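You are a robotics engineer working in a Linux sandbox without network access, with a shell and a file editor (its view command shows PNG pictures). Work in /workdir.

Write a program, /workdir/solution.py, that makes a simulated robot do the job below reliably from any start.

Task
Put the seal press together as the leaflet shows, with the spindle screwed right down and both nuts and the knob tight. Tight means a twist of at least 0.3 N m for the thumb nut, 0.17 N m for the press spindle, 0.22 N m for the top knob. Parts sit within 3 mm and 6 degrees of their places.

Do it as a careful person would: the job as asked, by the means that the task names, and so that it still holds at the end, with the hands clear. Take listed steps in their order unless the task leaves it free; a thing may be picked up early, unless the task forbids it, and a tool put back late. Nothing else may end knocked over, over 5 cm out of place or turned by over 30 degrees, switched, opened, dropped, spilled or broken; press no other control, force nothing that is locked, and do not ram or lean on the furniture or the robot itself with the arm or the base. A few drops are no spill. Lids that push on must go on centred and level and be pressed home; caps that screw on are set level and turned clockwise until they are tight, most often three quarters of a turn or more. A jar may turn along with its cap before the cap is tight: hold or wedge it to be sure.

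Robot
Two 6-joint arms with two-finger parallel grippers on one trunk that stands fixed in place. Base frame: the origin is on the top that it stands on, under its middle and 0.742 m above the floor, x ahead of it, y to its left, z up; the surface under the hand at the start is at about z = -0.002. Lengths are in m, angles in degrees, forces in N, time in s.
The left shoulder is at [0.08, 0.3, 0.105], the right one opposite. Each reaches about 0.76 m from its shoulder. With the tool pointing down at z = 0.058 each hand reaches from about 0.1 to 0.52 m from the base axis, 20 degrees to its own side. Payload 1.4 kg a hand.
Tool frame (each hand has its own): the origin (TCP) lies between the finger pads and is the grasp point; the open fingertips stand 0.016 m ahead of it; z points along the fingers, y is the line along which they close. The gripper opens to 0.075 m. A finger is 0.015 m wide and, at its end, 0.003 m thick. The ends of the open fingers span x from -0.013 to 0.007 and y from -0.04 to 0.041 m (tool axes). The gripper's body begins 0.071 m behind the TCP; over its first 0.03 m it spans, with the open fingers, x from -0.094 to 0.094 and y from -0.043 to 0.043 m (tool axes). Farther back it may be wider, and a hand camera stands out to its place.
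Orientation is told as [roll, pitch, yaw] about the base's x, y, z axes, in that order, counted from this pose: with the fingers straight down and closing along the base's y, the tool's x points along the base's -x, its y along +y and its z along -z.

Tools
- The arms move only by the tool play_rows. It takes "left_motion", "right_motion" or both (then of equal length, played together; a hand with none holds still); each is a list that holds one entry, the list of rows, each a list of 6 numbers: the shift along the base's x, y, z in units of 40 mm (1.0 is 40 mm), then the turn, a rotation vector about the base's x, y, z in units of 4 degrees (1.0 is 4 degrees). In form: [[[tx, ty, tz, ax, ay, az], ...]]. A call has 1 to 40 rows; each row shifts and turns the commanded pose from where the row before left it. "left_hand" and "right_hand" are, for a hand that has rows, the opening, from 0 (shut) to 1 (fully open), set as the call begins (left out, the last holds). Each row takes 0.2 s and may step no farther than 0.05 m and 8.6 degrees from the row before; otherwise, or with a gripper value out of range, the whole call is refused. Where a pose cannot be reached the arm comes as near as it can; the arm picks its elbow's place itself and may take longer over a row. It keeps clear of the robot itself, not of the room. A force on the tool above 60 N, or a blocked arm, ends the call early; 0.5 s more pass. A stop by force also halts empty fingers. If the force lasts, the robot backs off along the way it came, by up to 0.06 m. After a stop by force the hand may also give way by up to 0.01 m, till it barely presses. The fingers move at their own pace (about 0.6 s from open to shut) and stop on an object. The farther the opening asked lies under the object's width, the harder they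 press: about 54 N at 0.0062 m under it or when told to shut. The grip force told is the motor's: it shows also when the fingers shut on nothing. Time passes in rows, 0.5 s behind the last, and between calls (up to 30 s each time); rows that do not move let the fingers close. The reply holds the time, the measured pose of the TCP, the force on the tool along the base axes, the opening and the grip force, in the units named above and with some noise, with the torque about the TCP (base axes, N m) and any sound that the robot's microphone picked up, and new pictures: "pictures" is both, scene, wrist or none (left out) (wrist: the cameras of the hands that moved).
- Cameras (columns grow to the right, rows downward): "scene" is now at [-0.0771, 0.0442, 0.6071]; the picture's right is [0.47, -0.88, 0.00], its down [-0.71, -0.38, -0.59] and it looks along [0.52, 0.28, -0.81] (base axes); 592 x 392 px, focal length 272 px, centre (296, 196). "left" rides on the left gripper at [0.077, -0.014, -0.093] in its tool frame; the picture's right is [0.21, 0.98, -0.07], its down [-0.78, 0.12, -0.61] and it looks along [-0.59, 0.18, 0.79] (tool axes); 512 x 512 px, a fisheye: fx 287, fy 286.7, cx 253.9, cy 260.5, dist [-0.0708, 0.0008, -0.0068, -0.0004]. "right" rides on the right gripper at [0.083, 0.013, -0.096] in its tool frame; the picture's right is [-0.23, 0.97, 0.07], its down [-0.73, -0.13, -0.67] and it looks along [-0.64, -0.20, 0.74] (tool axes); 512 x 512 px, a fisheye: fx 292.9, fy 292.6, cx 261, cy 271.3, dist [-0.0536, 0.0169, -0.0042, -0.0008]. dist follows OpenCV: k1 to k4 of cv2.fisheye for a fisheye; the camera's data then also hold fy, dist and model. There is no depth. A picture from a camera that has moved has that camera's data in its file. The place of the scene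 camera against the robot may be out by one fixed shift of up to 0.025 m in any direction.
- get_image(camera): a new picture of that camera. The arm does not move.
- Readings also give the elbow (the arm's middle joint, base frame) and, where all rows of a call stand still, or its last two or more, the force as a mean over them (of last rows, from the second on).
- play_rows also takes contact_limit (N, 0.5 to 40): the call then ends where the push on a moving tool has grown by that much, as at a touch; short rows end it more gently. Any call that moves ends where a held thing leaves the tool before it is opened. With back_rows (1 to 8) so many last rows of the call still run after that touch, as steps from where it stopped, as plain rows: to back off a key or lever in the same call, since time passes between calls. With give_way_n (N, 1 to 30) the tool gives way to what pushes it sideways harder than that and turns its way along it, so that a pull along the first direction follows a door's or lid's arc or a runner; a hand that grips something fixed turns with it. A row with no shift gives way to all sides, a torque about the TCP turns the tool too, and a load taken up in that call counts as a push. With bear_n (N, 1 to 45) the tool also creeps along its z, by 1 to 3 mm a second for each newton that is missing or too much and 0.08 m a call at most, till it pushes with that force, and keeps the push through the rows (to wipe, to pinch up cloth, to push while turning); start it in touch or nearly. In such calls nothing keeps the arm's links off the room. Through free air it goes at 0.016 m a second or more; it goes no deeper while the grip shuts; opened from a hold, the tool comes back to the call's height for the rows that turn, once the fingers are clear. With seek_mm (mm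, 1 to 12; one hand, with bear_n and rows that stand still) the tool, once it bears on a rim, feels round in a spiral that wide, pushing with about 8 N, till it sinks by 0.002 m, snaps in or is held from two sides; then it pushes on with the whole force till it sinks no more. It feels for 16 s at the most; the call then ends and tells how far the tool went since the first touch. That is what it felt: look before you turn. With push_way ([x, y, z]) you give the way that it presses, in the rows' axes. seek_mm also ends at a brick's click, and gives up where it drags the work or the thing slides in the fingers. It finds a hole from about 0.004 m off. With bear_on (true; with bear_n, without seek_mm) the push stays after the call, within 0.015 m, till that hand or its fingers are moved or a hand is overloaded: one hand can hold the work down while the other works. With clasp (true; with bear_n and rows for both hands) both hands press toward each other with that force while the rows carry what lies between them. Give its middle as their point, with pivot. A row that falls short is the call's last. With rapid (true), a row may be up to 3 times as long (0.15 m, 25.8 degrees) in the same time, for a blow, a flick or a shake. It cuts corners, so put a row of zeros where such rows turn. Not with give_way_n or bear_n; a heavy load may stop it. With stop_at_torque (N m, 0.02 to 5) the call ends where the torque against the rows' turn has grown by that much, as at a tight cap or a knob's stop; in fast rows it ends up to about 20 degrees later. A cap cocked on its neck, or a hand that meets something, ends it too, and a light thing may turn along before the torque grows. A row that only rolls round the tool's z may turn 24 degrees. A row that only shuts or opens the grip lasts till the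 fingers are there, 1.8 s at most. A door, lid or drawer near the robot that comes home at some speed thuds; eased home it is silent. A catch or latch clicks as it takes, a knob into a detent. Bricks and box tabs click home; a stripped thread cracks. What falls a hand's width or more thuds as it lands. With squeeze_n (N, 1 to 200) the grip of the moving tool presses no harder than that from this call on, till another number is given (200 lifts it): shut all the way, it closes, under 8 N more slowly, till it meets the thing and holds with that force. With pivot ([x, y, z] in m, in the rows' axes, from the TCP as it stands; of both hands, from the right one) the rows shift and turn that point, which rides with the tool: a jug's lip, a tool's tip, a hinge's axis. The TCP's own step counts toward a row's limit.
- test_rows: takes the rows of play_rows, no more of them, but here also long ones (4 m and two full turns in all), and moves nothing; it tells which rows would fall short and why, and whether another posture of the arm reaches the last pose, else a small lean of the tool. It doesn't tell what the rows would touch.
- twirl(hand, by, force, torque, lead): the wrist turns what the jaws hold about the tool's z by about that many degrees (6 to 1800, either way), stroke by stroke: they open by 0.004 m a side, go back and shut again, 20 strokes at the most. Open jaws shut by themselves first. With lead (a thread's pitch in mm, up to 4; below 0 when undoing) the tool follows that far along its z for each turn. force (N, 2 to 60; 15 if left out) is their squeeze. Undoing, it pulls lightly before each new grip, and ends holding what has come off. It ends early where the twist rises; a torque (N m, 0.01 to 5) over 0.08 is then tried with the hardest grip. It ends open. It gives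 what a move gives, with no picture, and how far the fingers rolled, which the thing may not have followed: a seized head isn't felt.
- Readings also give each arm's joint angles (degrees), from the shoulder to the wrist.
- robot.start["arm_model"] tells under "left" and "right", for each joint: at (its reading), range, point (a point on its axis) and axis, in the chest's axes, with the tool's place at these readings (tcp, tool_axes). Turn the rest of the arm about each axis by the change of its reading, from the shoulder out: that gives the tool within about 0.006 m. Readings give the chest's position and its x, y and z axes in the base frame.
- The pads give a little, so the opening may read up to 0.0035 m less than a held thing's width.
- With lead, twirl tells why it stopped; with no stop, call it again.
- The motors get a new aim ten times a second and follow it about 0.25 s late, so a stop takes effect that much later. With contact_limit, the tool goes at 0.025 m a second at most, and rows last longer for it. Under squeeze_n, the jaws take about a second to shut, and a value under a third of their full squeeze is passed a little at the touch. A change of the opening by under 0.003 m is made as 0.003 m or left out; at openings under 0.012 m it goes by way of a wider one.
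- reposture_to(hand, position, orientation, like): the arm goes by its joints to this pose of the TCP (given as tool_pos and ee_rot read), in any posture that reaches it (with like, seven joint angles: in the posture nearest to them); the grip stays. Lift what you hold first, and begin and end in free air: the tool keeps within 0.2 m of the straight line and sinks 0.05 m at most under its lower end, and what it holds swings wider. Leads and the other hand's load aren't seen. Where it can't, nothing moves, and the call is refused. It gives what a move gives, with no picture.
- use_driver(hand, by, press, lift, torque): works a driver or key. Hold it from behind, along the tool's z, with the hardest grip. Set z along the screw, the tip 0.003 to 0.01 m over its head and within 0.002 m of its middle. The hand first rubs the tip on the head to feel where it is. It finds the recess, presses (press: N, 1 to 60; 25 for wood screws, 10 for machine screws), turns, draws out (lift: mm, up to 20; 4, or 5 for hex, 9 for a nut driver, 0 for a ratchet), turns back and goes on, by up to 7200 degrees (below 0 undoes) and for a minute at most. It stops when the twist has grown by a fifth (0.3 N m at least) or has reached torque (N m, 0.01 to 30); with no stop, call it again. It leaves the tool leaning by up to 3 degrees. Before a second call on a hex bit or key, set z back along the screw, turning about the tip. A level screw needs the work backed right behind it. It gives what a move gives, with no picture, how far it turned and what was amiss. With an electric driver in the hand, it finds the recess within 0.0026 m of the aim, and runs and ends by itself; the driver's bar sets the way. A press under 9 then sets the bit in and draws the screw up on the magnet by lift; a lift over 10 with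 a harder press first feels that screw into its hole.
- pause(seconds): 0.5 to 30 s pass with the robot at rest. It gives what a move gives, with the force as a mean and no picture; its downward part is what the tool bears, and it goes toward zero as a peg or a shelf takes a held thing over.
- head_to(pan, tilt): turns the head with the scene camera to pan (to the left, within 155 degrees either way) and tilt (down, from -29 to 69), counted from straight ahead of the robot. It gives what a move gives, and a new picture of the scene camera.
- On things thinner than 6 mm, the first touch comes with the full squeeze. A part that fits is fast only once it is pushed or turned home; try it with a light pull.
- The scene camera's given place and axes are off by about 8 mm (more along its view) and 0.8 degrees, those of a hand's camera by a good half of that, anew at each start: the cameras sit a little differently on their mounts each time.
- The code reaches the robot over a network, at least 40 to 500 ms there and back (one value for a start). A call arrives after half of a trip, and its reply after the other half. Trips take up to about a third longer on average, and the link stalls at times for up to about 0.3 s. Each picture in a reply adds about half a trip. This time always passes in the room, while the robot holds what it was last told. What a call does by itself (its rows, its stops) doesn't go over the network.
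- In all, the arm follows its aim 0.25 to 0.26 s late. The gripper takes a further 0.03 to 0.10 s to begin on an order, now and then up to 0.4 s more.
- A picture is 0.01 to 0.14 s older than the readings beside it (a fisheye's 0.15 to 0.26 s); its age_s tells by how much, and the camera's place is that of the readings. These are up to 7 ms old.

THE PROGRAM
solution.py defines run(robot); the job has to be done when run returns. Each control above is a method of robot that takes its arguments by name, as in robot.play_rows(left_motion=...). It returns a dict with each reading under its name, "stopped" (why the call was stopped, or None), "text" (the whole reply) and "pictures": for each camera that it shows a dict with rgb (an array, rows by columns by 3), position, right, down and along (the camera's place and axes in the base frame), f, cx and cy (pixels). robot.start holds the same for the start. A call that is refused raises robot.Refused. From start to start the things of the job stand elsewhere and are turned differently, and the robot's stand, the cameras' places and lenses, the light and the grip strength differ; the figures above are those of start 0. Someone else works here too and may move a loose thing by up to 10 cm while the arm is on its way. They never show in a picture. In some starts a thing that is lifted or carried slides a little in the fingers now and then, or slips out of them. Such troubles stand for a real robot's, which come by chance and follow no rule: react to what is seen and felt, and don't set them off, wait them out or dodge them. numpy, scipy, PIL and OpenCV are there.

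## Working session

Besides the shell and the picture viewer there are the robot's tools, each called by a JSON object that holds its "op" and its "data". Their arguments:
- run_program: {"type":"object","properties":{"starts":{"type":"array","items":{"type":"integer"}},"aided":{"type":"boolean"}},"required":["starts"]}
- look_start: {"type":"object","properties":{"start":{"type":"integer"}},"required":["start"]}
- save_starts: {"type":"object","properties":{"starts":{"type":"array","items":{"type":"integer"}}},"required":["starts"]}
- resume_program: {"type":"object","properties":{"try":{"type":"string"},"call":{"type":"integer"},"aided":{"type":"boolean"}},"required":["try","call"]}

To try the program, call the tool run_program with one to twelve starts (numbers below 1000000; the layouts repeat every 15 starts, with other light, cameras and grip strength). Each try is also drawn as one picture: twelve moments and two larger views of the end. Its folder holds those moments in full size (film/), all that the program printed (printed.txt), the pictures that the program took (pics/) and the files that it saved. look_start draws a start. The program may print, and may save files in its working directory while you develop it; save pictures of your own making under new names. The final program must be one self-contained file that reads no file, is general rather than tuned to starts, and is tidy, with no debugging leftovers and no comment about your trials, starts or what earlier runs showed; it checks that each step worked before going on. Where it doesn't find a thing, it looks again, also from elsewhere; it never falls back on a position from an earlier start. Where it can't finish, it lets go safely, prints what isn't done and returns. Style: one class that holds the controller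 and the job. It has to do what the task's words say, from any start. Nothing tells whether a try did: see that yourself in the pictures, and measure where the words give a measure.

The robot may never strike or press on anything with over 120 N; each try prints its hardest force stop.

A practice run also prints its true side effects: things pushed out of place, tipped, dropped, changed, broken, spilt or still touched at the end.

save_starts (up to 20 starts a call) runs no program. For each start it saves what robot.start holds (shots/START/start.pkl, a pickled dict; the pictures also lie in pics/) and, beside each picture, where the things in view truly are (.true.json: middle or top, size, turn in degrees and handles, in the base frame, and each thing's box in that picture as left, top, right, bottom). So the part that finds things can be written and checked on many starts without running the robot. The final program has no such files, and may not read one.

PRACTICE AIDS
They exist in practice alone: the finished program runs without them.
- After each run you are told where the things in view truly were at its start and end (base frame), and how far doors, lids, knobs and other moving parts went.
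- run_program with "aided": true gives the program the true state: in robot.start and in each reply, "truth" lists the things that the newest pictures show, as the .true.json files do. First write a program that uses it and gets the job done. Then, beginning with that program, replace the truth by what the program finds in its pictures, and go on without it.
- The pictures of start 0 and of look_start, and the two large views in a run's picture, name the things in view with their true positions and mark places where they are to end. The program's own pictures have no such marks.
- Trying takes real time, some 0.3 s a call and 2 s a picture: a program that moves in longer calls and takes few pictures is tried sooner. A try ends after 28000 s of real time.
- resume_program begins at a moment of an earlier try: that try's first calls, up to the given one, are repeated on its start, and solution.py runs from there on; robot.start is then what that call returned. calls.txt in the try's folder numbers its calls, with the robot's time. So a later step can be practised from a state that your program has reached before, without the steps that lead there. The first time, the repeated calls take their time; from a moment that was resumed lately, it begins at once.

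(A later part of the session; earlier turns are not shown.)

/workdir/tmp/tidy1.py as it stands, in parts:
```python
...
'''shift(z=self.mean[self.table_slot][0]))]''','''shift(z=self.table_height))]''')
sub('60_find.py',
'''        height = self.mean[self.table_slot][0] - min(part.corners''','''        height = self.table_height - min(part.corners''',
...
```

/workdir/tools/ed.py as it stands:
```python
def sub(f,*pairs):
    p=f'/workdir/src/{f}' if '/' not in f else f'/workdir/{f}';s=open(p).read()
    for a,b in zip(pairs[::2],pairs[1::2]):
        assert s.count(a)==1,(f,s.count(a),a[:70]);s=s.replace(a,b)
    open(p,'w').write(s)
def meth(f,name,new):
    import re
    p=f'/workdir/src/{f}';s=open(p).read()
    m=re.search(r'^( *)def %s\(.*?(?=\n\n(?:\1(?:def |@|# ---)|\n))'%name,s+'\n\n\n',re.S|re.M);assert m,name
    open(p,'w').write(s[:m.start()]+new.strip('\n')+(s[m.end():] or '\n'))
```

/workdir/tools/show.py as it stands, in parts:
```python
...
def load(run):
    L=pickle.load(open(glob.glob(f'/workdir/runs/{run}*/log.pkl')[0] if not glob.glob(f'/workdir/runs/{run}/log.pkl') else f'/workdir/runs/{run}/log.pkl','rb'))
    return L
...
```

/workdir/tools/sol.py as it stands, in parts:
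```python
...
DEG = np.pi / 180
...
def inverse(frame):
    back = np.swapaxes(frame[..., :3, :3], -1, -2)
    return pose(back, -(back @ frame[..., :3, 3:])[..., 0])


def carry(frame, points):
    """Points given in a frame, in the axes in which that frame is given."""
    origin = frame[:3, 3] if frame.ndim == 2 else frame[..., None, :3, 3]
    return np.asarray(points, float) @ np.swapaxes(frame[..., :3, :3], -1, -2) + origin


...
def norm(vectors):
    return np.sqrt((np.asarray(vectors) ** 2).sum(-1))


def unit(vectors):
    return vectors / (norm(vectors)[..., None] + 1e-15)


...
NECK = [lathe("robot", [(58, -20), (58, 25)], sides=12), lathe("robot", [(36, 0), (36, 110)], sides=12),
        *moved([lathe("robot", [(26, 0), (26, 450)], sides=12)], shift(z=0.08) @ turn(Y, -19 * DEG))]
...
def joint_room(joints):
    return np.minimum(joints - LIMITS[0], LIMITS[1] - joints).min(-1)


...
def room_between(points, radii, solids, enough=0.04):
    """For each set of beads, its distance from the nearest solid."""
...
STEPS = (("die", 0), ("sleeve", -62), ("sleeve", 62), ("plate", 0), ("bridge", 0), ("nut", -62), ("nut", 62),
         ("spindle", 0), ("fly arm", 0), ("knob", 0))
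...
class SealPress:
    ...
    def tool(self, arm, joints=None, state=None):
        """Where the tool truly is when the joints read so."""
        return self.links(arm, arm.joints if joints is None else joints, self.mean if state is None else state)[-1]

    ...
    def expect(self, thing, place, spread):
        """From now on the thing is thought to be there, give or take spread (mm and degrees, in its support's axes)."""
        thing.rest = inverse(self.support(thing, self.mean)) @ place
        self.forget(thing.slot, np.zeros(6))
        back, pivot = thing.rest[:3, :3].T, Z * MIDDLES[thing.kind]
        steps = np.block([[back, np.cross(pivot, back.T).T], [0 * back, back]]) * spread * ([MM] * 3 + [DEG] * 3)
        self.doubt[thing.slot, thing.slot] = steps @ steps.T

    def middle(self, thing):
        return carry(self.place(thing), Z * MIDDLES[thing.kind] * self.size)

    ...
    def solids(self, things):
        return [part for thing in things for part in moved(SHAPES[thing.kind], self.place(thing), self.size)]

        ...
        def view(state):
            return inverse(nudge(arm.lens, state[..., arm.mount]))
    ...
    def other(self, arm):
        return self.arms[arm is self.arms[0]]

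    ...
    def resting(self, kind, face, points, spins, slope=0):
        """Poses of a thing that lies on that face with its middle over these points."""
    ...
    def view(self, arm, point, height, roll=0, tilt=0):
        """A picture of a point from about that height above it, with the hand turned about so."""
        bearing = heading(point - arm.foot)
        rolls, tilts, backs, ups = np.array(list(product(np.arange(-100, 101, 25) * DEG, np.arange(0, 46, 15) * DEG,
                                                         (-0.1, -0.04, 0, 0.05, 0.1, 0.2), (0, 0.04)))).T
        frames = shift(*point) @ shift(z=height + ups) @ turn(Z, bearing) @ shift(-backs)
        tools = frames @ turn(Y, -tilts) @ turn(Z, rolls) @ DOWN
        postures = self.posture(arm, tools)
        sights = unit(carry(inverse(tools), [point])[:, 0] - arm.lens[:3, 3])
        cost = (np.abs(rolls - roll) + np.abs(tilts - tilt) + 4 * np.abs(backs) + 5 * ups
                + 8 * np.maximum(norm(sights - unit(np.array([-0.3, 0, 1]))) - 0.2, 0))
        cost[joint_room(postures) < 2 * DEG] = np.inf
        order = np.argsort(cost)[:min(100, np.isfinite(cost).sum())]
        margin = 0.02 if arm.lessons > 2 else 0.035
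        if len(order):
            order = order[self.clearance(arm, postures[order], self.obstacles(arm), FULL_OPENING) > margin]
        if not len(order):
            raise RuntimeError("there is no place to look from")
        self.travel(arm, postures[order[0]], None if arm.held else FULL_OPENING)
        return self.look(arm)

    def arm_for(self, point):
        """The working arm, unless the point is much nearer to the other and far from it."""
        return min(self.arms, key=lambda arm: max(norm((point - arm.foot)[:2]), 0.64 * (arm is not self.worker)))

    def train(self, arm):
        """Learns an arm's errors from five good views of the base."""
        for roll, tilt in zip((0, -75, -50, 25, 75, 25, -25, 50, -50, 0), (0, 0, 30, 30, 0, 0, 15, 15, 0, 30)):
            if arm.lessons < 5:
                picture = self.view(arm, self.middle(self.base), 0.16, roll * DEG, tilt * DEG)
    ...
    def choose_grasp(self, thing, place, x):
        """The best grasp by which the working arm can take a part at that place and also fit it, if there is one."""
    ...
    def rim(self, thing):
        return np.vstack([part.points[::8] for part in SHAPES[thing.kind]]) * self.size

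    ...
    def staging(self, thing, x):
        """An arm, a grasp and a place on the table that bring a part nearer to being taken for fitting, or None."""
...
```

View /workdir/tmp/a.png

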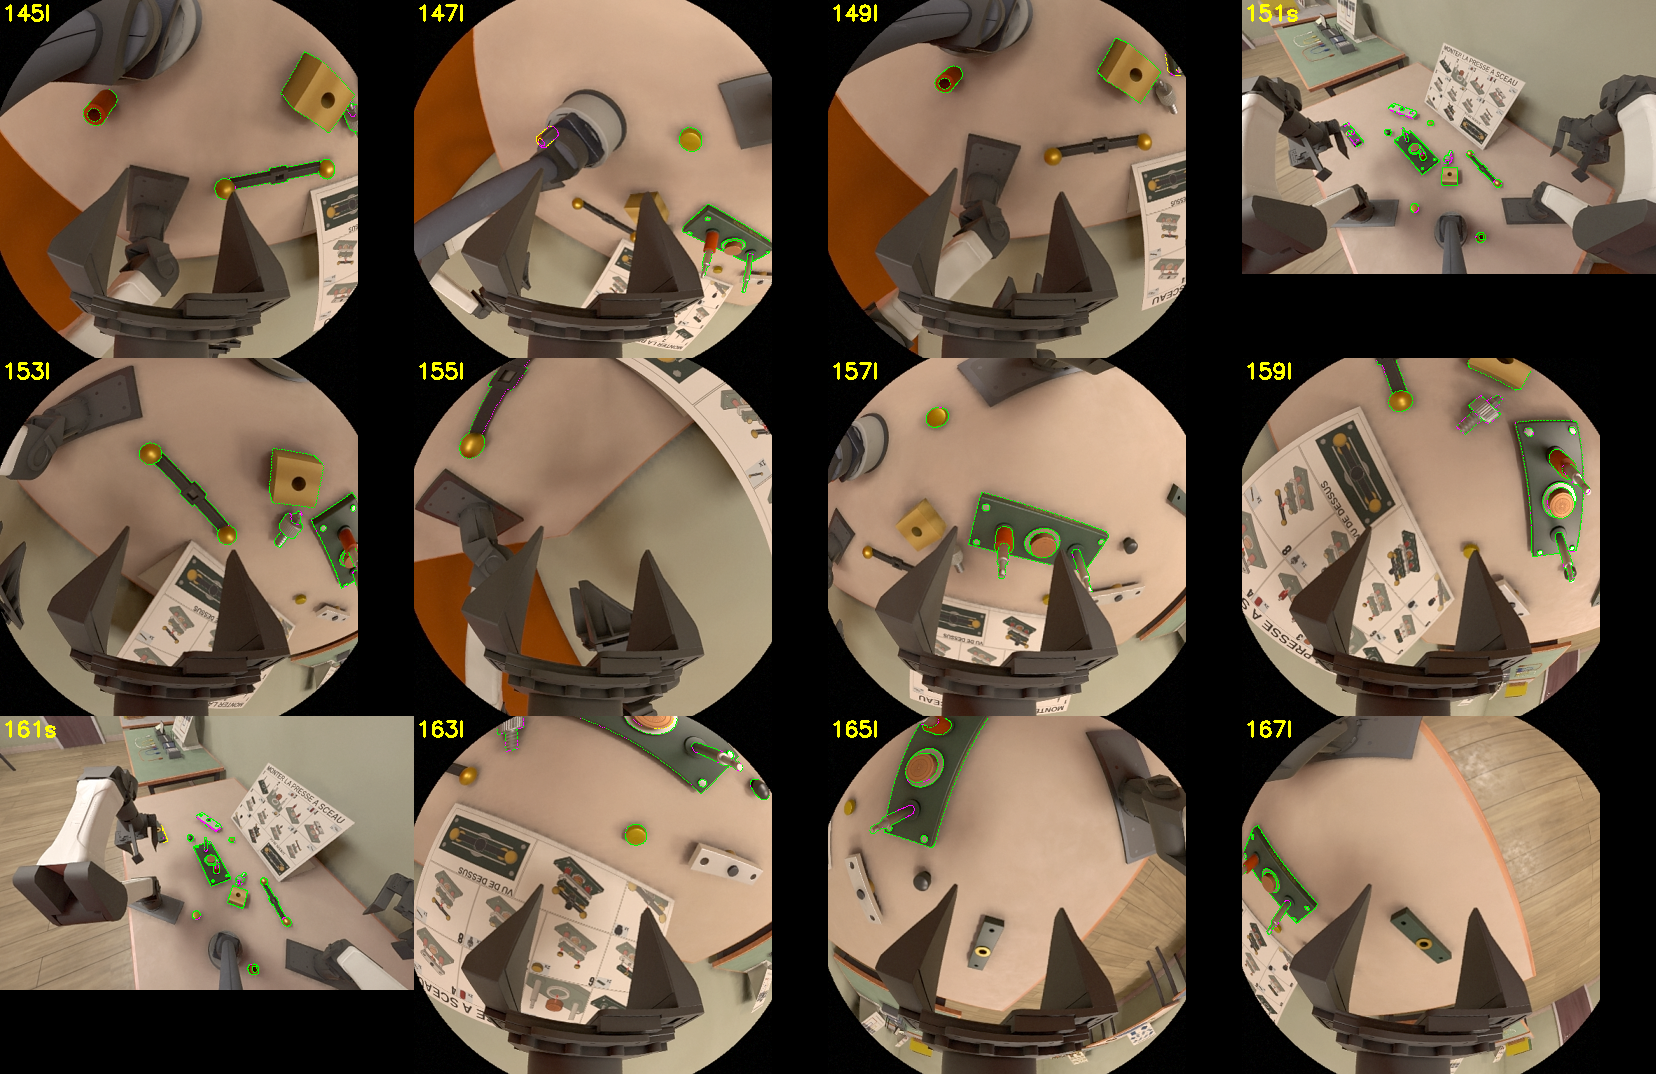

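```bash
cd /workdir && cat src/40_arm.py; grep -n "def room_between" -A22 src/*.py | cut -c1-160; cat tools/replay.py; cat tools/ed.py
```

```text
# ---------------------------------------------------------------- the arms

BONES = (((0, 0, 0), Z), ((0.02, 0, 0), Y), ((0, 0, 0.264), Y),  # for each joint: the way to it, and its axis
         ((-0.06, 0, 0.245), Y), ((0, 0, 0.074), -X), ((0, 0, 0), Z))
HAND = shift(0.044, 0, 0.1663)
LIMITS = np.array([[-145, -85, 30, -86, -85, -115], [145, 115, 160, 86, 85, 115]]) * DEG
HOME = np.array([0, 24.8, 73, 82.2, 0, 0]) * DEG
PARKING = np.array([30, -35, 115, 84, 0, 0]) * DEG
MASSES = ((1, 1.2, (0, 0, 0.13)), (2, 0.85, (-0.03, 0, 0.12)), (3, 0.8, (0, 0, 0.066)), (5, 0.5, (0, 0, 0.076)))
DEAD_BAND = np.array([0.17, 0.29, 0.16, 0.52, 0.47, 0.58]) * DEG  # how far a joint trails its aim
PLAY = np.array([0.11, 0.05, 0.02, 0.04, 0.04, 0.04]) * DEG  # the share of that which the readings don't show
FULL_OPENING = 0.075
BLOCKED = 19  # a force that the joints' friction can't explain
FORK = 0.013  # the opening for pushing a part
STEEPEST = 47 * DEG  # how far the hand may lean where it grips on the table
PALM = [box("finger", 100, 92, -100, -65, -44)]
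LIMBS = {1: [box("robot", 76, 90, -35, 300, spacing=20)], 2: [box("robot", 76, 80, -35, 280, -60, spacing=20)],
         3: [box("robot", 130, 76, -30, 110, -25, spacing=20)],
         6: [box("robot", 200, 130, -160, -45, 3, spacing=20), box("robot", 66, 110, -45, 16, -26, spacing=20)]}
NECK = [lathe("robot", [(58, -20), (58, 25)], sides=12), lathe("robot", [(36, 0), (36, 110)], sides=12),
        *moved([lathe("robot", [(26, 0), (26, 450)], sides=12)], shift(z=0.08) @ turn(Y, -19 * DEG))]
TABLE = [box("table", 3000, 3000, -200, 0, spacing=500)]


def beads(start, end, count, radius):
    return np.c_[np.linspace(start, end, count), np.full(count, radius)] * MM


ARM_BEADS = {1: beads((0, 0, 130), (0, 0, 264), 3, 42), 2: beads((-60, 0, 0), (-60, 0, 245), 6, 38),
             3: beads((-55, 0, 70), (0, 0, 70), 2, 42), 5: beads((0, 0, 25), (0, 0, 60), 2, 36)}
HAND_BEADS = np.vstack([*(beads((-84, y, -64), (-8, y, -79), 4, 14) for y in (-34, -11, 11, 34)),
                        beads((15, 0, -100), (60, 0, -100), 3, 12)])
FINGER_BEADS = np.vstack([beads((5, 1.5, 13), (5, 2, -12), 6, 1.5), beads((-4, 1.5, 13), (-26, 2, -12), 7, 1.5),
                          beads((4, 3, 2), (4, 5, -12), 3, 2.5), beads((-12, 3, 2), (-25, 5, -12), 3, 2.5),
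                          *(beads((x, y, -20), (far, out, -56), 5, 4) for x, far in ((2, 2), (-14, -31), (-30, -64))
                            for y, out in ((5, 8), (7, 21)))])


def skeleton(joints):
    """The frames of the six links and of the tool, from the arm's foot."""
    frames = [np.eye(4)]
    for (bone, axis), angle in zip(BONES, np.moveaxis(joints, -1, 0)):
        frames.append(frames[-1] @ shift(*bone) @ turn(axis, angle))
    return frames[1:] + [frames[-1] @ HAND]


def fold(radius, height):
    """Shoulder and elbow angles that put the end of the forearm there."""
    upper, fore = 0.264, np.hypot(0.06, 0.245)
    bend = np.arccos(np.clip((radius ** 2 + height ** 2 - upper ** 2 - fore ** 2) / (2 * upper * fore), -1, 1))
    shoulder = np.arctan2(radius, height) - np.arctan2(fore * np.sin(bend), upper + fore * np.cos(bend))
    return shoulder, bend + np.arctan2(0.06, 0.245)


def solve_joints(tool):
    wrist = (tool @ inverse(HAND))[..., :3, 3]
    swing = heading(wrist)
    axes = turn(Z, -swing) @ tool
    pitch = np.arctan2(axes[..., 0, 2], axes[..., 2, 2]) % (2 * np.pi)
    lean, roll = np.arcsin(np.clip(axes[..., 1, 2], -1, 1)), np.arctan2(axes[..., 1, 0], axes[..., 1, 1])
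    shoulder, elbow = fold(norm(wrist[..., :2]) - 0.02 - 0.074 * np.sin(pitch), wrist[..., 2] - 0.074 * np.cos(pitch))
    return np.stack([swing, shoulder, elbow, pitch - shoulder - elbow, lean, roll], -1)


def joint_room(joints):
    return np.minimum(joints - LIMITS[0], LIMITS[1] - joints).min(-1)


def weight_torques(joints):
    frames, torques = skeleton(joints), np.zeros(np.shape(joints))
    for link, mass, centre in MASSES:
        centre = (frames[link] @ shift(*centre))[..., :3, 3]
        for joint in range(1, min(link, 4) + 1):
            lever, axis = centre - frames[joint][..., :3, 3], frames[joint][..., :3, :3] @ BONES[joint][1]
            torques[..., joint] += 9.81 * mass * (lever[..., 0] * axis[..., 1] - lever[..., 1] * axis[..., 0])
    return torques


def hoist(joints, height, radius, swing):
    """The posture with the end of the forearm at least that high, and at most that far out and round."""
    radius_now, _, height_now = skeleton(joints * [0, 1, 1, 1, 1, 1])[3][:3, 3]
    shoulder, elbow = fold(min(radius_now, radius) - 0.02, max(height_now, height))
    wrist = min(joints[1:4].sum() - shoulder - elbow, 80 * DEG)
    return np.array([np.clip(joints[0], -swing, swing), shoulder, elbow, wrist, *joints[4:]])


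def spread_rows(corners, stride=1.0):
    """Postures, one for each row, along straight lines of the joints; they begin and end gently."""
    fine = np.vstack([np.linspace(start, end, 12) for start, end in zip(corners, corners[1:])])
    tools = skeleton(fine)[-1]
    steps = gap(tools[:-1], tools[1:])
    effort = np.r_[0, np.cumsum(np.maximum(norm(steps[:, :3]) / 0.046, norm(steps[:, 3:]) / (7.5 * DEG)))]
    count = int(effort[-1] / stride + min(2.4, 1 + 2 * effort[-1]))
    speed = np.minimum(np.minimum(np.arange(count), np.arange(count)[::-1]) * 0.4 + 0.45, 1)
    marks = np.cumsum(speed) / speed.sum() * effort[-1]
    return np.stack([np.interp(marks, effort, column) for column in fine.T], -1)


def room_between(points, radii, solids, enough=0.04):
    """For each set of beads, its distance from the nearest solid."""
    room = np.full(points.shape[:-1], enough)
    radii = np.broadcast_to(radii, room.shape)
    low, high = points.min((0, 1)) - enough - radii.max(), points.max((0, 1)) + enough + radii.max()
    for part in solids:
        if (part.corners.max(0) > low).all() and (part.corners.min(0) < high).all():
            near = ((points - part.middle) ** 2) @ np.ones(3) < (part.radius + radii + enough) ** 2
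            outside = (points[near] @ part.planes[:, :3].T + part.planes[:, 3]).max(1)
            room[near] = np.minimum(room[near], outside - radii[near])
    return room.min(1)
src/40_arm.py:101:def room_between(points, radii, solids, enough=0.04):
src/40_arm.py-102-    """For each set of beads, its distance from the nearest solid."""
src/40_arm.py-103-    room = np.full(points.shape[:-1], enough)
src/40_arm.py-104-    radii = np.broadcast_to(radii, room.shape)
src/40_arm.py-105-    low, high = points.min((0, 1)) - enough - radii.max(), points.max((0, 1)) + enough + radii.max()
src/40_arm.py-106-    for part in solids:
src/40_arm.py-107-        if (part.corners.max(0) > low).all() and (part.corners.min(0) < high).all():
src/40_arm.py-108-            near = ((points - part.middle) ** 2) @ np.ones(3) < (part.radius + radii + enough) ** 2
src/40_arm.py-109-            outside = (points[near] @ part.planes[:, :3].T + part.planes[:, 3]).max(1)
src/40_arm.py-110-            room[near] = np.minimum(room[near], outside - radii[near])
src/40_arm.py-111-    return room.min(1)
# replays a logged run from its last mark before a call; stops when that call has returned
from sol import *
from show import load,rgb
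class Stop(BaseException):pass
class Tape:
    class Refused(Exception):pass
    def __init__(s,L,i,end):s.L,s.i,s.end,s.start,s.worst=L,i,end,L[0][2],0
    def go(s,**k):
        if s.i>=s.end:raise Stop
        s.i+=1;n,a,r=s.L[s.i];r=dict(r,fits=[])
        for h in HANDS:
            if h+'_motion' in k:
                x,y=np.array(k[h+'_motion']),np.array(a.get(h+'_motion',[]));s.worst=max(s.worst,np.abs(x-y).max() if x.shape==y.shape else 99)
        for p in r['pictures'].values():rgb(p)
        return r
    play_rows=head_to=go
_L={}
def replay(run,end,cls=SealPress,quiet=True):
    if run not in _L:_L.clear();_L[run]=load(run)
    f=max(f for f in glob.glob(f'/workdir/runs/{run}/mark_*.pkl') if int(f.split('_')[-2])<end);i=int(f.split('_')[-2])
    j=cls.__new__(cls);j.__dict__.update(pickle.load(open(f,'rb'))[1]);j.done=set(j.done)
    j.robot=Tape(_L[run],i,end);j.reply=_L[run][i][2]
    try:
        while j.open_steps():j.step(*j.open_steps()[0])
    except Stop:pass
    return j
class AtLoad(SealPress):
    def sight_load(s,arm,p):
        if s.robot.i>=s.robot.end:s.pic=p;s.arm=arm;raise Stop
        super().sight_load(arm,p)
def sub(f,*pairs):
    p=f'/workdir/src/{f}' if '/' not in f else f'/workdir/{f}';s=open(p).read()
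    for a,b in zip(pairs[::2],pairs[1::2]):
        assert s.count(a)==1,(f,s.count(a),a[:70]);s=s.replace(a,b)
    open(p,'w').write(s)
def meth(f,name,new):
    import re
    p=f'/workdir/src/{f}';s=open(p).read()
    m=re.search(r'^( *)def %s\(.*?(?=\n\n(?:\1(?:def |@|# ---)|\n))'%name,s+'\n\n\n',re.S|re.M);assert m,name
    open(p,'w').write(s[:m.start()]+new.strip('\n')+(s[m.end():] or '\n'))
```

```bash
cd /workdir && cat tools/dev.py; cat tools/opt.py; cat src/45_parts.py; sed -n 418,495p src/70_job.py
```

```text
# ================================================================ development only
import glob, json, os, pickle, sys, time, traceback
cv2.setNumThreads(1)
np.set_printoptions(suppress=True, linewidth=200, precision=2)
NAMES = {"counter die": "die", "spring sleeve": "sleeve", "die plate": "plate", "press bridge": "bridge", "thumb nut": "nut",
         "press spindle": "spindle", "fly arm": "fly arm", "top knob": "knob", "spindle block": "block"}
U6 = np.array([MM] * 3 + [DEG] * 3)


def shelve(index, reply):
    os.makedirs("my", exist_ok=True)
    for camera, p in reply["pictures"].items():
        if "rgb" in p:
            p["file"] = os.path.abspath(f"my/{index}_{camera}.png")
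            cv2.imwrite(p["file"], p.pop("rgb")[..., ::-1])


class Dev(SealPress):
    out, log, depth = None, [], 0

    def say(self, *a):
        text = " ".join(map(str, a))
        text = text if "\n" in text else " ".join(text.replace("[ ", "[").replace(" ]", "]").replace(", ", " ").split()).replace("[ ", "[")
        print(f"[{len(Dev.log)} {self.reply.get('time', 0):.0f}s]" + " " * Dev.depth, text, file=Dev.out or sys.stdout, flush=True)

    def call(self, name, **k):
        if Dev.out and Dev.log:
            shelve(len(Dev.log), Dev.log[-1][2])
        super().call(name, **k)
        r = self.reply
        Dev.log.append((name, k, r))
        if r["stopped"]:
            self.say("STOPPED", name, r["stopped"])
        extra = [l for l in r["text"].split("\n") if l.split(":")[0] not in self.robot.start["text"] and "joints allow" not in l and "mean force" not in l and l != r["stopped"] and "stops so far" not in l]
        if extra:
            self.say("TEXT", extra)
        if os.path.exists("/workdir/STOP"):
            raise KeyboardInterrupt

    def survey(self):
        if self.worker is None:
            super().survey()

    def learn(self, miss, noise, gate=np.inf):
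        value, slopes = self.linearise(miss)
        self.surprise = value @ np.linalg.solve(slopes @ self.doubt @ slopes.T + noise, value)
        return super().learn(miss, noise, gate)

    def truth_of(self, thing):
        T = [t for t in self.reply.get("truth") or [] if NAMES.get(t["name"]) == thing.kind]
        if not T:
            return ""
        top = max(p.corners[:, 2].max() for p in SHAPES[thing.kind]) * self.size
        c = carry(self.place(thing), [0, 0, top / 2])
        t = min(T, key=lambda t: norm(t["centre"] - c))
        return f"err {((c - t['centre']) / MM).round(1)} true {t['centre']} yaw {t['yaw']} tilt {t['tilt']}"

    def match(self, picture, shape, view, free, around=()):
        self.last_prior = view(self.mean)
        self.last_fit = super().match(picture, shape, view, free, around)
        return self.last_fit

    def sight_fingers(self, picture):
        super().sight_fingers(picture)
        self.say("fingers", self.last_fit and round(self.last_fit.score, 2), round(self.surprise), self.mean[picture["arm"].mount] / U6)

    def sight(self, thing, picture, *a, **k):
        self.surprise, self.last_fit = -1, None
        ok = super().sight(thing, picture, *a, **k)
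        f = self.last_fit
        if f is not None:
            held = any(a.held is thing for a in self.arms)
            self.note(thing, picture, f, ok)
            self.say("see", thing.kind, "held" * held, "OK" if ok else "no", f"sc {f.score:.2f} sh {f.shown:.2f} len {f.length.sum():.0f} d {norm(f.frame[:3, 3]):.2f} chi {self.surprise:.0f}",
                     (gap(self.last_prior, f.frame) / U6).round(1), self.truth_of(thing))
        return ok

    def note(self, thing, picture, f, ok):
        self.reply.setdefault("fits", []).append(dict(
            kind=thing.kind, ok=ok, frame=f.frame, prior=self.last_prior, score=f.score, pixels=f.pixels.astype(np.float32), support=(f.support / f.length).astype(np.float32),
            held=any(a.held is thing for a in self.arms), size=self.size, fitted=thing.fitted, camera=picture["arm"].hand if picture["arm"] else "scene", eye=self.camera(picture),
            free=cv2.imencode(".png", picture["free"])[1],
            around=[(o.kind, rescaled(inverse(self.place(thing)) @ self.place(o), 1 / self.size)) for o in self.things if o is not thing and o.found]))

    def status(self, thing, label=""):
        arm = self.worker
        T = inverse(self.place(self.base)) @ self.place(thing)
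        self.say(label, f"w {arm.width / MM:.1f} F {self.reply[arm.hand + '_force']} M {self.reply[arm.hand + '_ft_torque']}",
                 f"part {(T[:3, 3] / self.mm).round(1)} lag {((arm.aim - arm.joints) / DEG).round(1)} roll {arm.joints[5] / DEG:.0f}", self.truth_of(thing).split("true")[-1])

    def report(self):
        m = self.mean
        B = self.place(self.base)
        self.say("k", round(self.size, 4), "table", m[self.table_slot] / MM, "base", B[:3, 3] / MM, round(heading(B[:, 0]) / DEG, 2))
        for a in self.arms:
            if a.lessons:
                self.say(a.hand, "off", m[a.offset] / DEG, "shift", m[a.shift] / MM, "give", m[a.give][1:5] / DEG, "play", m[a.play] / DEG, "mount", m[a.mount] / U6)

    def mark(self, label, prefix="mark"):
        if not Dev.out:
            return
        state = {k: v for k, v in self.__dict__.items() if k not in ("robot", "reply", "last_fit")}
        key = (self.reply["time"], self.reply["left_tool_pos"], self.reply["right_tool_pos"])
        pickle.dump((key, state), open(f"{prefix}_{len(Dev.log):04d}_{label}.pkl", "wb"))
        prefix == "mark" and self.say("=== MARK", label, f"cpu {time.process_time():.0f} wall {time.time() - Dev.t0:.0f}")

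    def resume(self):
        r = self.robot.start
        best = []
        for p in glob.glob("/workdir/runs/*_start%s/mark_*.pkl" % os.getcwd().split("start")[-1]):
            key, state = pickle.load(open(p, "rb"))
            best.append((abs(key[0] - r["time"]) * 1e-4 + norm(np.r_[key[1], key[2]] - np.r_[r["left_tool_pos"], r["right_tool_pos"]]), p))
        e, p = min(best)
        self.say("resumed", p, e)
        self.__dict__.update(pickle.load(open(p, "rb"))[1])
        for t in self.kit:
            t.__dict__.setdefault("fallen", not t.found)
            t.__dict__.setdefault("trail", []), t.__dict__.setdefault("upended", False)
        self.__dict__.setdefault("snags", [])
        self.done = set(self.done)
        return p

    def step(self, kind, x):
        self.mark(kind.replace(" ", ""))
        self.report()
        if len(self.done) >= OPT.get("steps", 99):
            raise KeyboardInterrupt
        return super().step(kind, x)

    def judge(self, kind, picture, *a):
        merit, place, fit = super().judge(kind, picture, *a)
        if fit is not None and hasattr(fit, "colours") and fit.score > 0.45:
            self.say("see cand", kind, f"face {np.arccos(place[2, 2].clip(-1, 1)) / DEG:.0f} m {merit:.2f} sc {fit.score:.2f} col {fit.colours.min():.2f} sh {fit.shown:.2f} len {fit.length.sum():.0f}", (place[:3, 3] / MM).round())
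        return merit, place, fit

    def welcome(self, thing, place, picture, fit):
        super().welcome(thing, place, picture, fit)
        self.note(thing, picture, fit, thing.found)
        self.say("FOUND", thing.kind, thing.found, f"face {np.arccos(place[2, 2].clip(-1, 1)) / DEG:.0f} sc {fit.score:.2f} col {fit.colours.min():.2f} len {fit.length.sum():.0f} chi {self.surprise:.0f}", (self.middle(thing) / MM).round(), self.truth_of(thing))

    def discover(self, picture, things):
        self.mark("look", "look")
        super().discover(picture, things)
        if not all(t.found for t in things):
            self.say("not found", [t.kind for t in things if not t.found])

    def check_die(self, die):
        global engraving
        inner = engraving

        def engraving(*a):
            v = inner(*a)
            self.say("DIE ring", round(100 * v, 1), "tilt", (self.spot(die)[:2, 2] / DEG).round(1), round(norm(self.spot(die)[:2, 2]) / DEG, 1), "z", round(self.spot(die)[2, 3] / self.mm, 1), self.truth_of(die).split("yaw")[-1])
            return v
        try:
            super().check_die(die)
        finally:
            engraving = inner

    def recover(self):
        self.say("!!! TROUBLE", sys.exc_info()[1], "@", ">".join(f.name for f in traceback.extract_tb(sys.exc_info()[2]) if f.name != "outer"))
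        super().recover()
        self.mark("recovered")


def traced(name):
    inner = getattr(Dev, name)

    def outer(self, *a, **k):
        def short(v):
            if isinstance(v, Record):
                return getattr(v, "hand", None) or getattr(v, "kind", "rec")
            if isinstance(v, np.ndarray):
                return str((v[:3, 3] / MM).round(1)) if v.shape == (4, 4) else str((v / DEG).round()) if v.shape == (6,) else str(v.round(3)) if v.size < 6 else f"arr{v.shape}"
            if isinstance(v, (list, tuple)):
                return "(" + ",".join(map(short, v[:4])) + ")"
            return "pic" if isinstance(v, dict) else f"{v:.4f}" if isinstance(v, float) else "fn" if callable(v) else str(v)
        self.say(">", name, *map(short, a), *(f"{n}={short(v)}" for n, v in k.items()))
        Dev.depth += 1
        try:
            result = inner(self, *a, **k)
        finally:
            Dev.depth -= 1
        arm = next((v for v in a if isinstance(v, Record) and hasattr(v, "hand")), self.worker)
        info = ""
        if arm:
            info = f"w {arm.width / MM:.1f} F {self.reply[arm.hand + '_force']} M {self.reply[arm.hand + '_ft_torque']} tcp {(self.tool(arm)[:3, 3] / MM).round(1)}"
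            if arm.held:
                T = inverse(self.place(self.base)) @ self.place(arm.held)
                info += f" part {(T[:3, 3] / self.mm).round(1)} tilt {(T[:2, 2] / DEG).round(1)} yaw {heading(T[:, 0]) / DEG:.1f}"
        thing = arm and (arm.held or next((v for v in a if isinstance(v, Record) and hasattr(v, "kind")), None))
        self.say("<", name, short(result), info, self.truth_of(thing).split("true")[-1] if thing else "")
        return result
    setattr(Dev, name, outer)


OPT = {}
exec(open("/workdir/tools/opt.py").read())
for _name in OPT.get("trace", "").split():
    if hasattr(Dev, _name):
        traced(_name)


def run(robot):
    Dev.out, Dev.t0 = open("dev.txt", "w"), time.time()
    job = Dev.__new__(Dev)
    job.robot, job.reply = robot, robot.start
    try:
        if robot.start["time"] > 1:
            job.resume()
        else:
            job.__init__(robot)
        if "experiment" in OPT:
            OPT["experiment"](job)
        else:
            job.work()
    except BaseException:
        job.say(traceback.format_exc())
        print(traceback.format_exc()[-300:])
    job.mark("end")
    for index, (name, k, r) in enumerate([("start", {}, robot.start)] + Dev.log):
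        shelve(index, r)
    pickle.dump([("start", {}, robot.start)] + Dev.log, open("log.pkl", "wb"))
OPT.update(trace="locate make_ready take seize put_down shove turn_over staging drag bring set_on seize_again uncover hover pass_gate push_home start_thread is_fast screw_down tighten height_on_seat let_go")


# ---------------------------------------------------------------- the parts (in mm, for a kit of size 1)

def part(grip, width, seat, gates, squeeze=200, pitch=0, twist=0):
    """grip: height at which it is held. seat and gates: height of its foot when it is home, and where it may catch on
    the way there. twist: what counts as tight (N m)."""
    return Record(grip=grip, width=width, seat=seat, gates=gates, squeeze=squeeze, pitch=pitch, twist=twist)


PARTS = {
    "die": part(16, 40, 16, (22,)),
    "sleeve": part(25, 25, 22, (109, 84), squeeze=20),
    "plate": part(20, 42, 42, (95, 70)),
    "bridge": part(10, 36, 84, (109,)),
    "nut": part(11, 27.2, 102, (109,), pitch=1.25, twist=0.3),
    "spindle": part(41, 31, 76, (106,), pitch=2, twist=0.17),
    "fly arm": part(8.5, 26, 127, (143, 135)),
    "knob": part(17.5, 29, 136, (143,), pitch=1.25, twist=0.22),
}
STEPS = (("die", 0), ("sleeve", -62), ("sleeve", 62), ("plate", 0), ("bridge", 0), ("nut", -62), ("nut", 62),
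         ("spindle", 0), ("fly arm", 0), ("knob", 0))
MIDDLES = {"base": 0, "block": 17.5 * MM, **{kind: PARTS[kind].grip * MM for kind in PARTS}}
KIT = ("base", "bridge", "fly arm", "plate", "block", "die", "sleeve", "sleeve", "knob", "nut", "nut", "spindle")
FACES = {"spindle": (90, 0), "sleeve": (0, 90), "knob": (0, 68, 90), "nut": (0, 90, 180), "die": (0, 90),
         "plate": (0, 90, 180), "bridge": (0, 90, 180), "fly arm": (0, 80, 180, 106)}  # how far it may lie tipped over
HEIGHTS = {"plate": 34, "bridge": 22.3, "fly arm": 10}  # of the long parts, at their middles
CLEAR = {**dict.fromkeys(KIT, 0.7),  # how much of its outline has to show for a thing to count as found
         "spindle": 0.52, "block": 0.6, "bridge": 0.62, "plate": 0.66}
CAPS = ("nut", "knob")  # they stay on only once their thread has caught
SPINDLE_THREAD = 16  # the spindle rests less than this above its seat before it is screwed in
WAISTS = {"die": 9, "spindle": 39.85}  # turned end for end about this height, they have much the same outline
HOME_WITHIN = 0.0028
ENDS = {"plate": (-66, 66), "bridge": (-66, 66), "fly arm": (-82, 82)}
HOSTS = {"spindle": "bridge", "fly arm": "spindle", "knob": "spindle"}
SEARCH = [0.75 * MM * n ** 0.65 * np.array([np.cos(2.4 * n), np.sin(2.4 * n)]) for n in (0, *range(15))]  # a spiral


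def tipped(kind, face, slope=0):
    """The pose of a thing, from its middle, that has tipped over that far. Long things roll about their length,
    and slope where they lean on something."""
    return turn(Y, slope * DEG) @ turn(Y if kind in ROUND else X, face * DEG) @ shift(z=-MIDDLES[kind])


def is_leaning(kind, place):
    return kind in HEIGHTS and abs(place[2, 0]) > 0.12

    def hold(self, arm):
        """The pose of the tool in the axes of what it holds."""
        return inverse(self.place(arm.held)) @ self.tool(arm)

    def hand_for(self, arm, spot):
        """The pose of the tool that puts what it holds at a pose given in the base's axes."""
        return self.place(self.base) @ spot @ self.hold(arm)

    def spot(self, thing):
        return inverse(self.place(self.base)) @ self.place(thing)

    def inspect(self, arm):
        picture = self.look(arm)
        self.sight_load(arm, picture)
        self.sight_all(picture, 0.22)

    def hover(self, arm, spot, tolerance, looks):
        """Brings the held part to a pose given in the base's axes."""
        for attempt in range(looks + 2):
            self.settle(arm, self.hand_for(arm, spot))
            if attempt < looks:
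                self.inspect(arm)
            miss = gap(spot, self.spot(arm.held))
            if norm(miss[:2]) + (0 if arm.held.kind in ROUND else 0.03 * abs(miss[5])) < tolerance * (1 + attempt / 4):
                break
        arm.friction = self.reply[arm.hand + "_force"][2]

    def push(self, arm):
        """How hard the hand presses down, beyond what it read in free air."""
        return self.reply[arm.hand + "_force"][2] - arm.friction

    def lower(self, arm, height, stride=0.08):
        """Aims the held part straight at a height over the base's foot, and tells how far it stays above that."""
        aim = self.tool(arm, arm.aim)
        lead = aim[2, 3] - self.tool(arm)[2, 3]
        self.follow(arm, self.line(arm, shift(z=height - self.spot(arm.held)[2, 3] - lead) @ aim, stride))
        self.check_grip(arm)
        return self.spot(arm.held)[2, 3] - height

    def sink(self, arm, goal, step=0.002):
        """Lowers the held part step by step to a height, and tells whether nothing held it up."""
        start = self.spot(arm.held)[2, 3]
        heights = np.linspace(start, goal, max(int((start - goal) / step), 0) + 2)[1:]
        return all(self.lower(arm, height, 25 * step) < 0.003 and self.push(arm) < 6 for height in heights)

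    def stir(self, arm, twist):
        """Moves the held part round in a small circle and to and fro about its axis."""
        phase = np.linspace(0, 2 * np.pi, 10)[1:]
        size = np.r_[np.ones(8), 0] * 0.8 * MM
        centre, circle = shift(*self.middle(arm.held)), shift(size * np.cos(phase), size * np.sin(phase))
        moves = circle @ centre @ turn(Z, twist * np.sin(phase)) @ inverse(centre)
        self.follow(arm, self.posture(arm, moves @ self.tool(arm, arm.aim)))

    def pass_gate(self, arm, seat, gate):
        """Gets the held part past a rim at that height, by light taps round where the cameras show it.
        Gives the seat as it was felt."""
        for attempt, offset in enumerate(SEARCH):
            self.hover(arm, shift(*offset, gate + 0.004 - seat[2, 3]) @ seat, 0.7 * MM, (2, 1, 0, 0)[attempt % 4])
            self.sink(arm, gate - 0.005)
            if self.spot(arm.held)[2, 3] > gate - 0.003:
                self.stir(arm, 8 * DEG if arm.held.kind == "fly arm" else DEG)
                self.sink(arm, gate - 0.005)
            if self.spot(arm.held)[2, 3] < gate - 0.003:
                return shift(*offset) @ seat
            self.lower(arm, gate + 0.004)
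            arm.aim = arm.joints
        raise RuntimeError(f"the {arm.held.kind} does not go on")

    def push_home(self, arm, seat):
        """Lowers the held part as far as it goes. Where it binds, it is stirred and centred anew in turn."""
        for attempt in range(7):
            if self.sink(arm, seat[2, 3] + 0.003, 0.005):
                self.sink(arm, seat[2, 3] - 0.005)
            height = (self.spot(arm.held) - seat)[2, 3]
            if height < 0.002 + attempt * 0.4 * MM:
                return
            if attempt % 2:
```

```bash
cd /workdir/tools && export OMP_NUM_THREADS=1 OPENBLAS_NUM_THREADS=1 && python - <<'E'
from ed import *
meth('60_find.py','arm_for','''
    def arm_for(self, point):
        """The working arm, unless the point lies behind the neck for it, or far off and nearer to the other."""
        def effort(arm):
            barred = room_between(np.linspace(arm.foot, point, 30)[None] * [1, 1, 0], 0, NECK)[0] < 0
            return barred, max(norm((point - arm.foot)[:2]), 0.64 * (arm is not self.worker))
        return min(self.arms, key=effort)
''')
sub('60_find.py','''        cost[joint_room(postures) < 2 * DEG] = np.inf
''','''        cost += 5 * (room_between(np.linspace((tools @ arm.lens)[:, :3, 3], point, 12, axis=1), 0.01, NECK) < 0)
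        cost[joint_room(postures) < 2 * DEG] = np.inf
''')
E
cd .. && ./build.sh && cd tools && cat > neck.py <<'E'
# which places near the robot can be looked at and served
from sol import *
import sys
f=sys.argv[1]; kind=sys.argv[2]; face=int(sys.argv[3]); 
class J(SealPress):
    def travel(s,arm,goal,opening=None): s.goal=goal
    def look(s,arm): return s.goal
def fresh():
    j=J.__new__(J);j.__dict__.update(pickle.load(open(f,'rb'))[1]);j.done=set(j.done);j.snags=[]
    for a in j.arms:a.lessons=5
    return j
j=fresh()
t=[t for t in j.kit if t.kind==kind and not t.fitted][0]
x=[x for k,x in STEPS if k==kind][-1]
rng=np.random.default_rng(0)
print('worker',j.worker.hand)
ys=np.arange(0.48,-0.481,-0.04)
print('      '+''.join(f'{y*100:4.0f}' for y in ys))
for px in np.arange(0.12,-0.09,-0.04):
    row=''
    for py in ys:
        place=j.resting(kind,face,np.array([[px,py,0]]),rng.uniform(0,6.28))[0]
        if room_between(carry(place[None],j.rim(t)),0,j.furniture+j.solids(o for o in j.things if o is not t))[0]<0.003: row+='   #';continue
        j.expect(t,place,np.zeros(6));t.trail=[]
        arm=j.arm_for(j.middle(t));ok=0
        for roll in (0,50,-50):
            try:
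                g=j.view(arm,j.middle(t),0.09,roll*DEG);eye=j.tool(arm,g)@arm.lens
                clear=room_between(np.linspace(eye[:3,3],j.middle(t),20)[None],0.004,j.furniture)[0]>0
                d=carry(inverse(eye),j.middle(t))
                ok+=bool(clear and unit(d)[2]>0.6 and norm(d)<0.33)
            except RuntimeError:pass
        if j.choose_grasp(t,place,x) is not None:c='g'
        elif (m:=j.staging(t,x)):c='s' if m[0] is j.worker else 'S'
        else:c='-'
        row+=f' {arm.hand[0]}{ok}{c}'
    print(f'{px:5.2f} '+row,flush=True)
E
time python neck.py ../runs/058_start179/mark_0143_recovered.pkl sleeve 0
```

```text
worker left
        48  44  40  36  32  28  24  20  16  12   8   4   0  -4  -8 -12 -16 -20 -24 -28 -32 -36 -40 -44 -48
 0.12  l3g l3g l2g l2g l0g l0g l2g l2g l3g l3g l3g l3g l3g l3g l3g l3g l3g l3g l3g l3g l0S r0S r1S r3S r3S
 0.08  l3g l3g   #   #   #   #   #   # l3g   # l3g l3g l3g l3g l3g l3g l3g   #   #   #   #   #   # r2S r3S
 0.04  l3g l3g   #   #   #   #   #   # l3g l3g l3g   #   #   # r3g r3g r3g   #   #   #   #   #   # r3S r3S
-0.00  l3g l3g l2g l1g l0- l0g l1g l2g l3g l3g l3g   #   #   # r3g r3g r3g r2S r1S r3- r3S r2S r2S r3S r3S
-0.04  l3g l3g l3g l3g l0g l0g l3g l3g l3g l3g l3g   #   #   # r3g r3g r3g r3g r3S r0S r0S r1S r3S r3S r3S
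-0.08  l3g l3g l3g l3g l0g l0g l3g l3g l3g l3g l3g l3g l2g l0g r3g r3g r3g r3S r3S r0S r0S r3S r3S r3S r3S
real	0m30.332s
user	0m29.499s
sys	0m0.629s
```

```bash
cd /workdir/tools && python - <<'E'
import json,glob,numpy as np
P={}
for f in glob.glob('/workdir/shots/*/pics/*scene.true.json'):
    d=json.load(open(f))
    d=d if isinstance(d,list) else d.get('things',d)
    for t in d:
        c=t.get('centre') or t.get('middle') or t.get('top')
        P.setdefault(t['name'],[]).append(c[:2])
import cv2
im=np.full((900,1300,3),255,np.uint8)
def px(p):return (int(650-p[1]*900),int(750-p[0]*900))
cols=[(0,0,255),(0,160,0),(255,0,0),(0,160,160),(160,0,160),(160,160,0),(0,0,0),(0,100,255),(120,120,120)]
names=["counter die","spring sleeve","die plate","press bridge","thumb nut","press spindle","fly arm","top knob","spindle block"]
for n,c in zip(names,cols):
    A=np.array(P.get(n,[[0,0]]));print(n,len(A),A.min(0),A.max(0),np.hypot(*A.T).min().round(3))
    for p in A:cv2.circle(im,px(p),3,c,-1)
    cv2.putText(im,n,(10,20+20*names.index(n)),0,0.6,c,2)
cv2.circle(im,px((0,0)),52,(0,0,0),1)
for s in(1,-1):cv2.circle(im,px((0.06,0.3*s)),55,(0,0,0),1)
cv2.imwrite('/workdir/tmp/a.png',im)
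E
```

```text
counter die 130 [ 0.079 -0.504] [0.62  0.502] 0.096
spring sleeve 251 [ 0.069 -0.497] [0.714 0.353] 0.098
die plate 130 [ 0.119 -0.294] [0.686 0.528] 0.148
press bridge 130 [ 0.115 -0.135] [0.672 0.515] 0.177
thumb nut 259 [ 0.06  -0.397] [0.571 0.418] 0.085
press spindle 130 [ 0.186 -0.413] [0.596 0.113] 0.187
fly arm 130 [ 0.181 -0.32 ] [0.738 0.356] 0.227
top knob 130 [ 0.086 -0.24 ] [0.439 0.325] 0.087
spindle block 130 [ 0.185 -0.36 ] [0.556 0.074] 0.185
```

View /workdir/tmp/a.png

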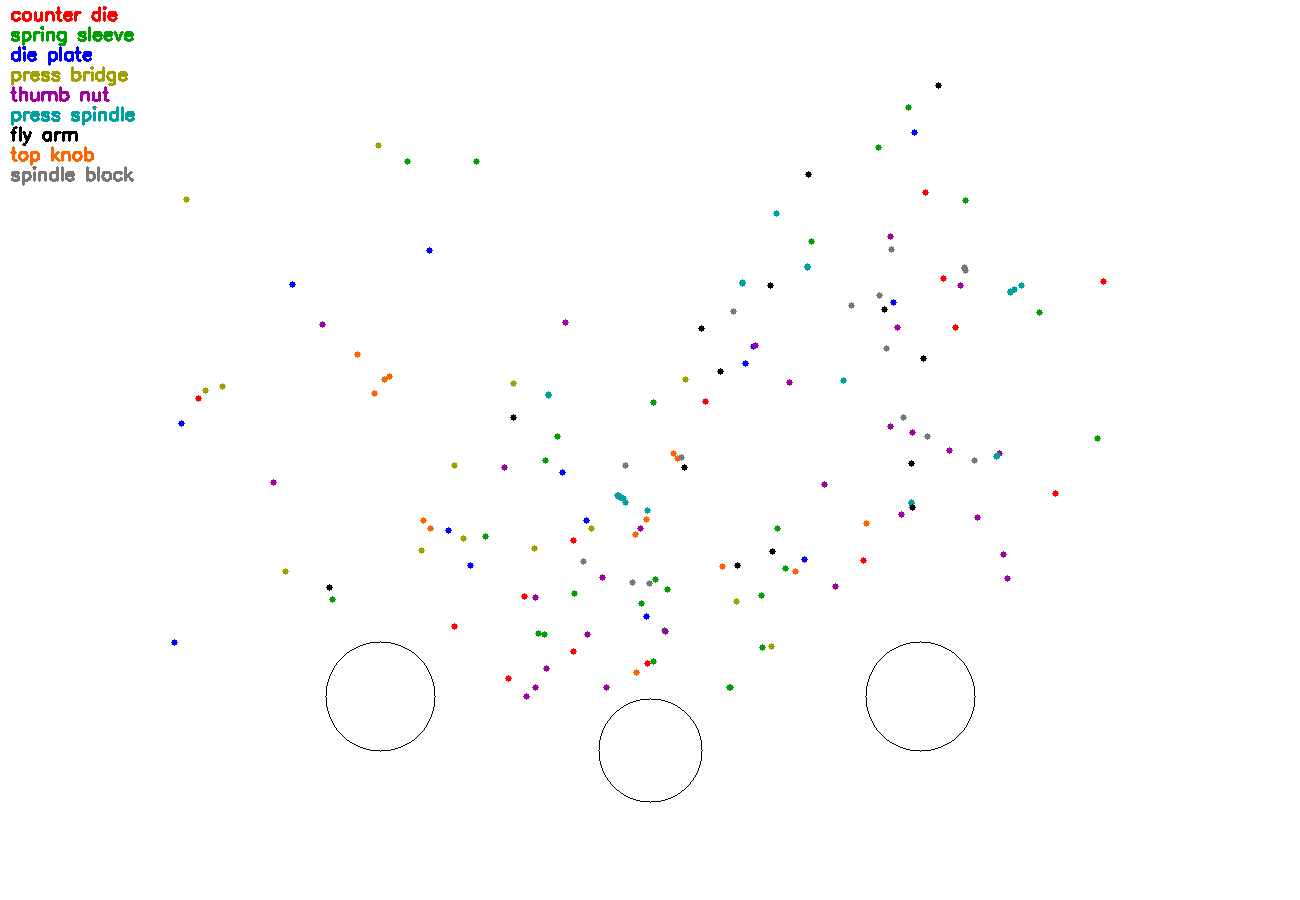

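```bash
cd /workdir/tools && export OMP_NUM_THREADS=1 OPENBLAS_NUM_THREADS=1 && python - <<'E'
from ed import *
sub('60_find.py','''        cost += 5 * (room_between(np.linspace((tools @ arm.lens)[:, :3, 3], point, 12, axis=1), 0.01, NECK) < 0)
''','''        lines = np.linspace((tools @ arm.lens)[:, :3, 3], point, 16, endpoint=False, axis=1)
        cost += 5 * (room_between(lines, 0.01, self.furniture) < 0)
''')
E
cd .. && ./build.sh && cd tools && python neck.py ../runs/058_start179/mark_0143_recovered.pkl sleeve 0;  python neck.py ../runs/058_start179/mark_0143_recovered.pkl nut 0
```

```text
worker left
        48  44  40  36  32  28  24  20  16  12   8   4   0  -4  -8 -12 -16 -20 -24 -28 -32 -36 -40 -44 -48
 0.12  l3g l3g l3g l3g l3g l3g l3g l3g l3g l3g l3g l3g l3g l3g l3g l3g l3g l3g l3g l3g l0S r3S r3S r3S r3S
 0.08  l3g l3g   #   #   #   #   #   # l3g   # l3g l3g l3g l3g l3g l3g l3g   #   #   #   #   #   # r3S r3S
 0.04  l3g l3g   #   #   #   #   #   # l3g l3g l3g   #   #   # r3g r3g r3g   #   #   #   #   #   # r3S r3S
-0.00  l3g l3g l3g l3g l0- l0g l3g l3g l3g l3g l3g   #   #   # r3g r3g r3g r3S r3S r3- r3S r3S r3S r3S r3S
-0.04  l3g l3g l3g l3g l0g l0g l3g l3g l3g l3g l3g   #   #   # r3g r3g r3g r3g r3S r0S r0S r3S r3S r3S r3S
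-0.08  l3g l3g l3g l3g l0g l0g l3g l3g l3g l3g l3g l3g l2g l0g r3g r3g r3g r3S r3S r0S r0S r3S r3S r3S r3S
worker left
        48  44  40  36  32  28  24  20  16  12   8   4   0  -4  -8 -12 -16 -20 -24 -28 -32 -36 -40 -44 -48
 0.12  l3g l3g l3g l3-   #   # l3s l3g l3g l3g l3g l3g l3g l3g l3g l3g l3g l3g l3S   #   # r3- r3S r3S r3S
 0.08  l3g l3g   #   #   #   #   #   # l3g   # l3g l3g l3g l3g   #   # l3g   #   #   #   #   #   # r3S r3S
 0.04  l3g l3g   #   #   #   #   #   # l3g   # l3g   #   #   # r3g r3g r3g   #   #   #   #   #   # r3S r3S
-0.00  l3g l3g l3g l3s   #   # l3s l3g l3g l3g l3g   #   #   # r3g r3g r3g r3g r3-   #   # r3S r3S r3S r3S
-0.04  l3g l3g l3g l3g l0s l0s l3g l3g l3g l3g l3g   #   #   # r3g r3g r3s r3S r3S r0S r0S r3S r3S r3S r3S
-0.08  l3g l3g l3g l3g l0g l0g l0g l3g l3g l3g l3g l3g l0g l0g r3g r3g r3S r3S r3S r0S r0S r3S r3S r3S r3S
```

```bash
cd /workdir && echo 'OPT.update(steps=3)' >> tools/opt.py && cat tools/opt.py
```

```text
OPT.update(trace="locate make_ready take seize put_down shove turn_over staging drag bring set_on seize_again uncover hover pass_gate push_home start_thread is_fast screw_down tighten height_on_seat let_go")
OPT.update(steps=3)
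```

{"op": "resume_program", "data": {"try": "058_start179", "call": 143, "aided": true}}

```text
start 179: the program ran to its end; ended at 377 s after 96 calls; force stops 0; side effects: none; picture: runs/059_start179/film.png
truly, at the start (base frame, m): counter die middle [0.171, 0.14, 0.003], turned -99.0 degrees; spring sleeve middle [0.386, -0.004, 0.011], turned 90.0 degrees; spring sleeve middle [0.069, -0.088, 0.011], turned -91.0 degrees; die plate middle [0.555, 0.245, 0.011], turned -116.0 degrees; press bridge middle [0.404, 0.475, 0.005], turned 44.0 degrees; fly arm middle [0.221, -0.136, 0.007], turned -145.0 degrees; thumb nut middle [0.475, 0.094, 0.002], turned -92.0 degrees; thumb nut middle [0.07, 0.127, 0.002], turned -120.0 degrees; press spindle middle [0.267, 0.005, 0.009], turned -110.0 degrees; top knob middle [0.412, 0.295, 0.008], turned -52.0 degrees; leaflet middle [0.543, -0.081, 0.134], turned -139.0 degrees; spindle block middle [0.185, 0.001, 0.011], turned -92.0 degrees
truly, at the end (base frame, m): counter die middle [0.312, 0.152, 0.019], turned -65.0 degrees; spring sleeve middle [0.265, 0.111, 0.033], turned 73.0 degrees; spring sleeve middle [0.358, 0.192, 0.033], turned -81.0 degrees; die plate middle [0.555, 0.245, 0.011], turned -116.0 degrees; press bridge middle [0.404, 0.475, 0.005], turned 44.0 degrees; fly arm middle [0.221, -0.136, 0.007], turned -145.0 degrees; thumb nut middle [0.475, 0.094, 0.002], turned -92.0 degrees; thumb nut middle [0.07, 0.127, 0.002], turned -120.0 degrees; press spindle middle [0.267, 0.005, 0.009], turned -110.0 degrees; top knob middle [0.412, 0.295, 0.008], turned -52.0 degrees; spindle block middle [0.185, 0.001, 0.011], turned -92.0 degrees; leaflet middle [0.543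, -0.081, 0.134], turned -139.0 degrees
ck (most recent call last):
  File "solution.py", line 2195, in run
    job.work()
    ~~~~~~~~^^
  File "solution.py", line 1965, in work
    self.step(*self.open_steps()[0])
    ~~~~~~~~~^^^^^^^^^^^^^^^^^^^^^^^
  File "solution.py", line 2106, in step
    raise KeyboardInterrupt
KeyboardInterrupt
```

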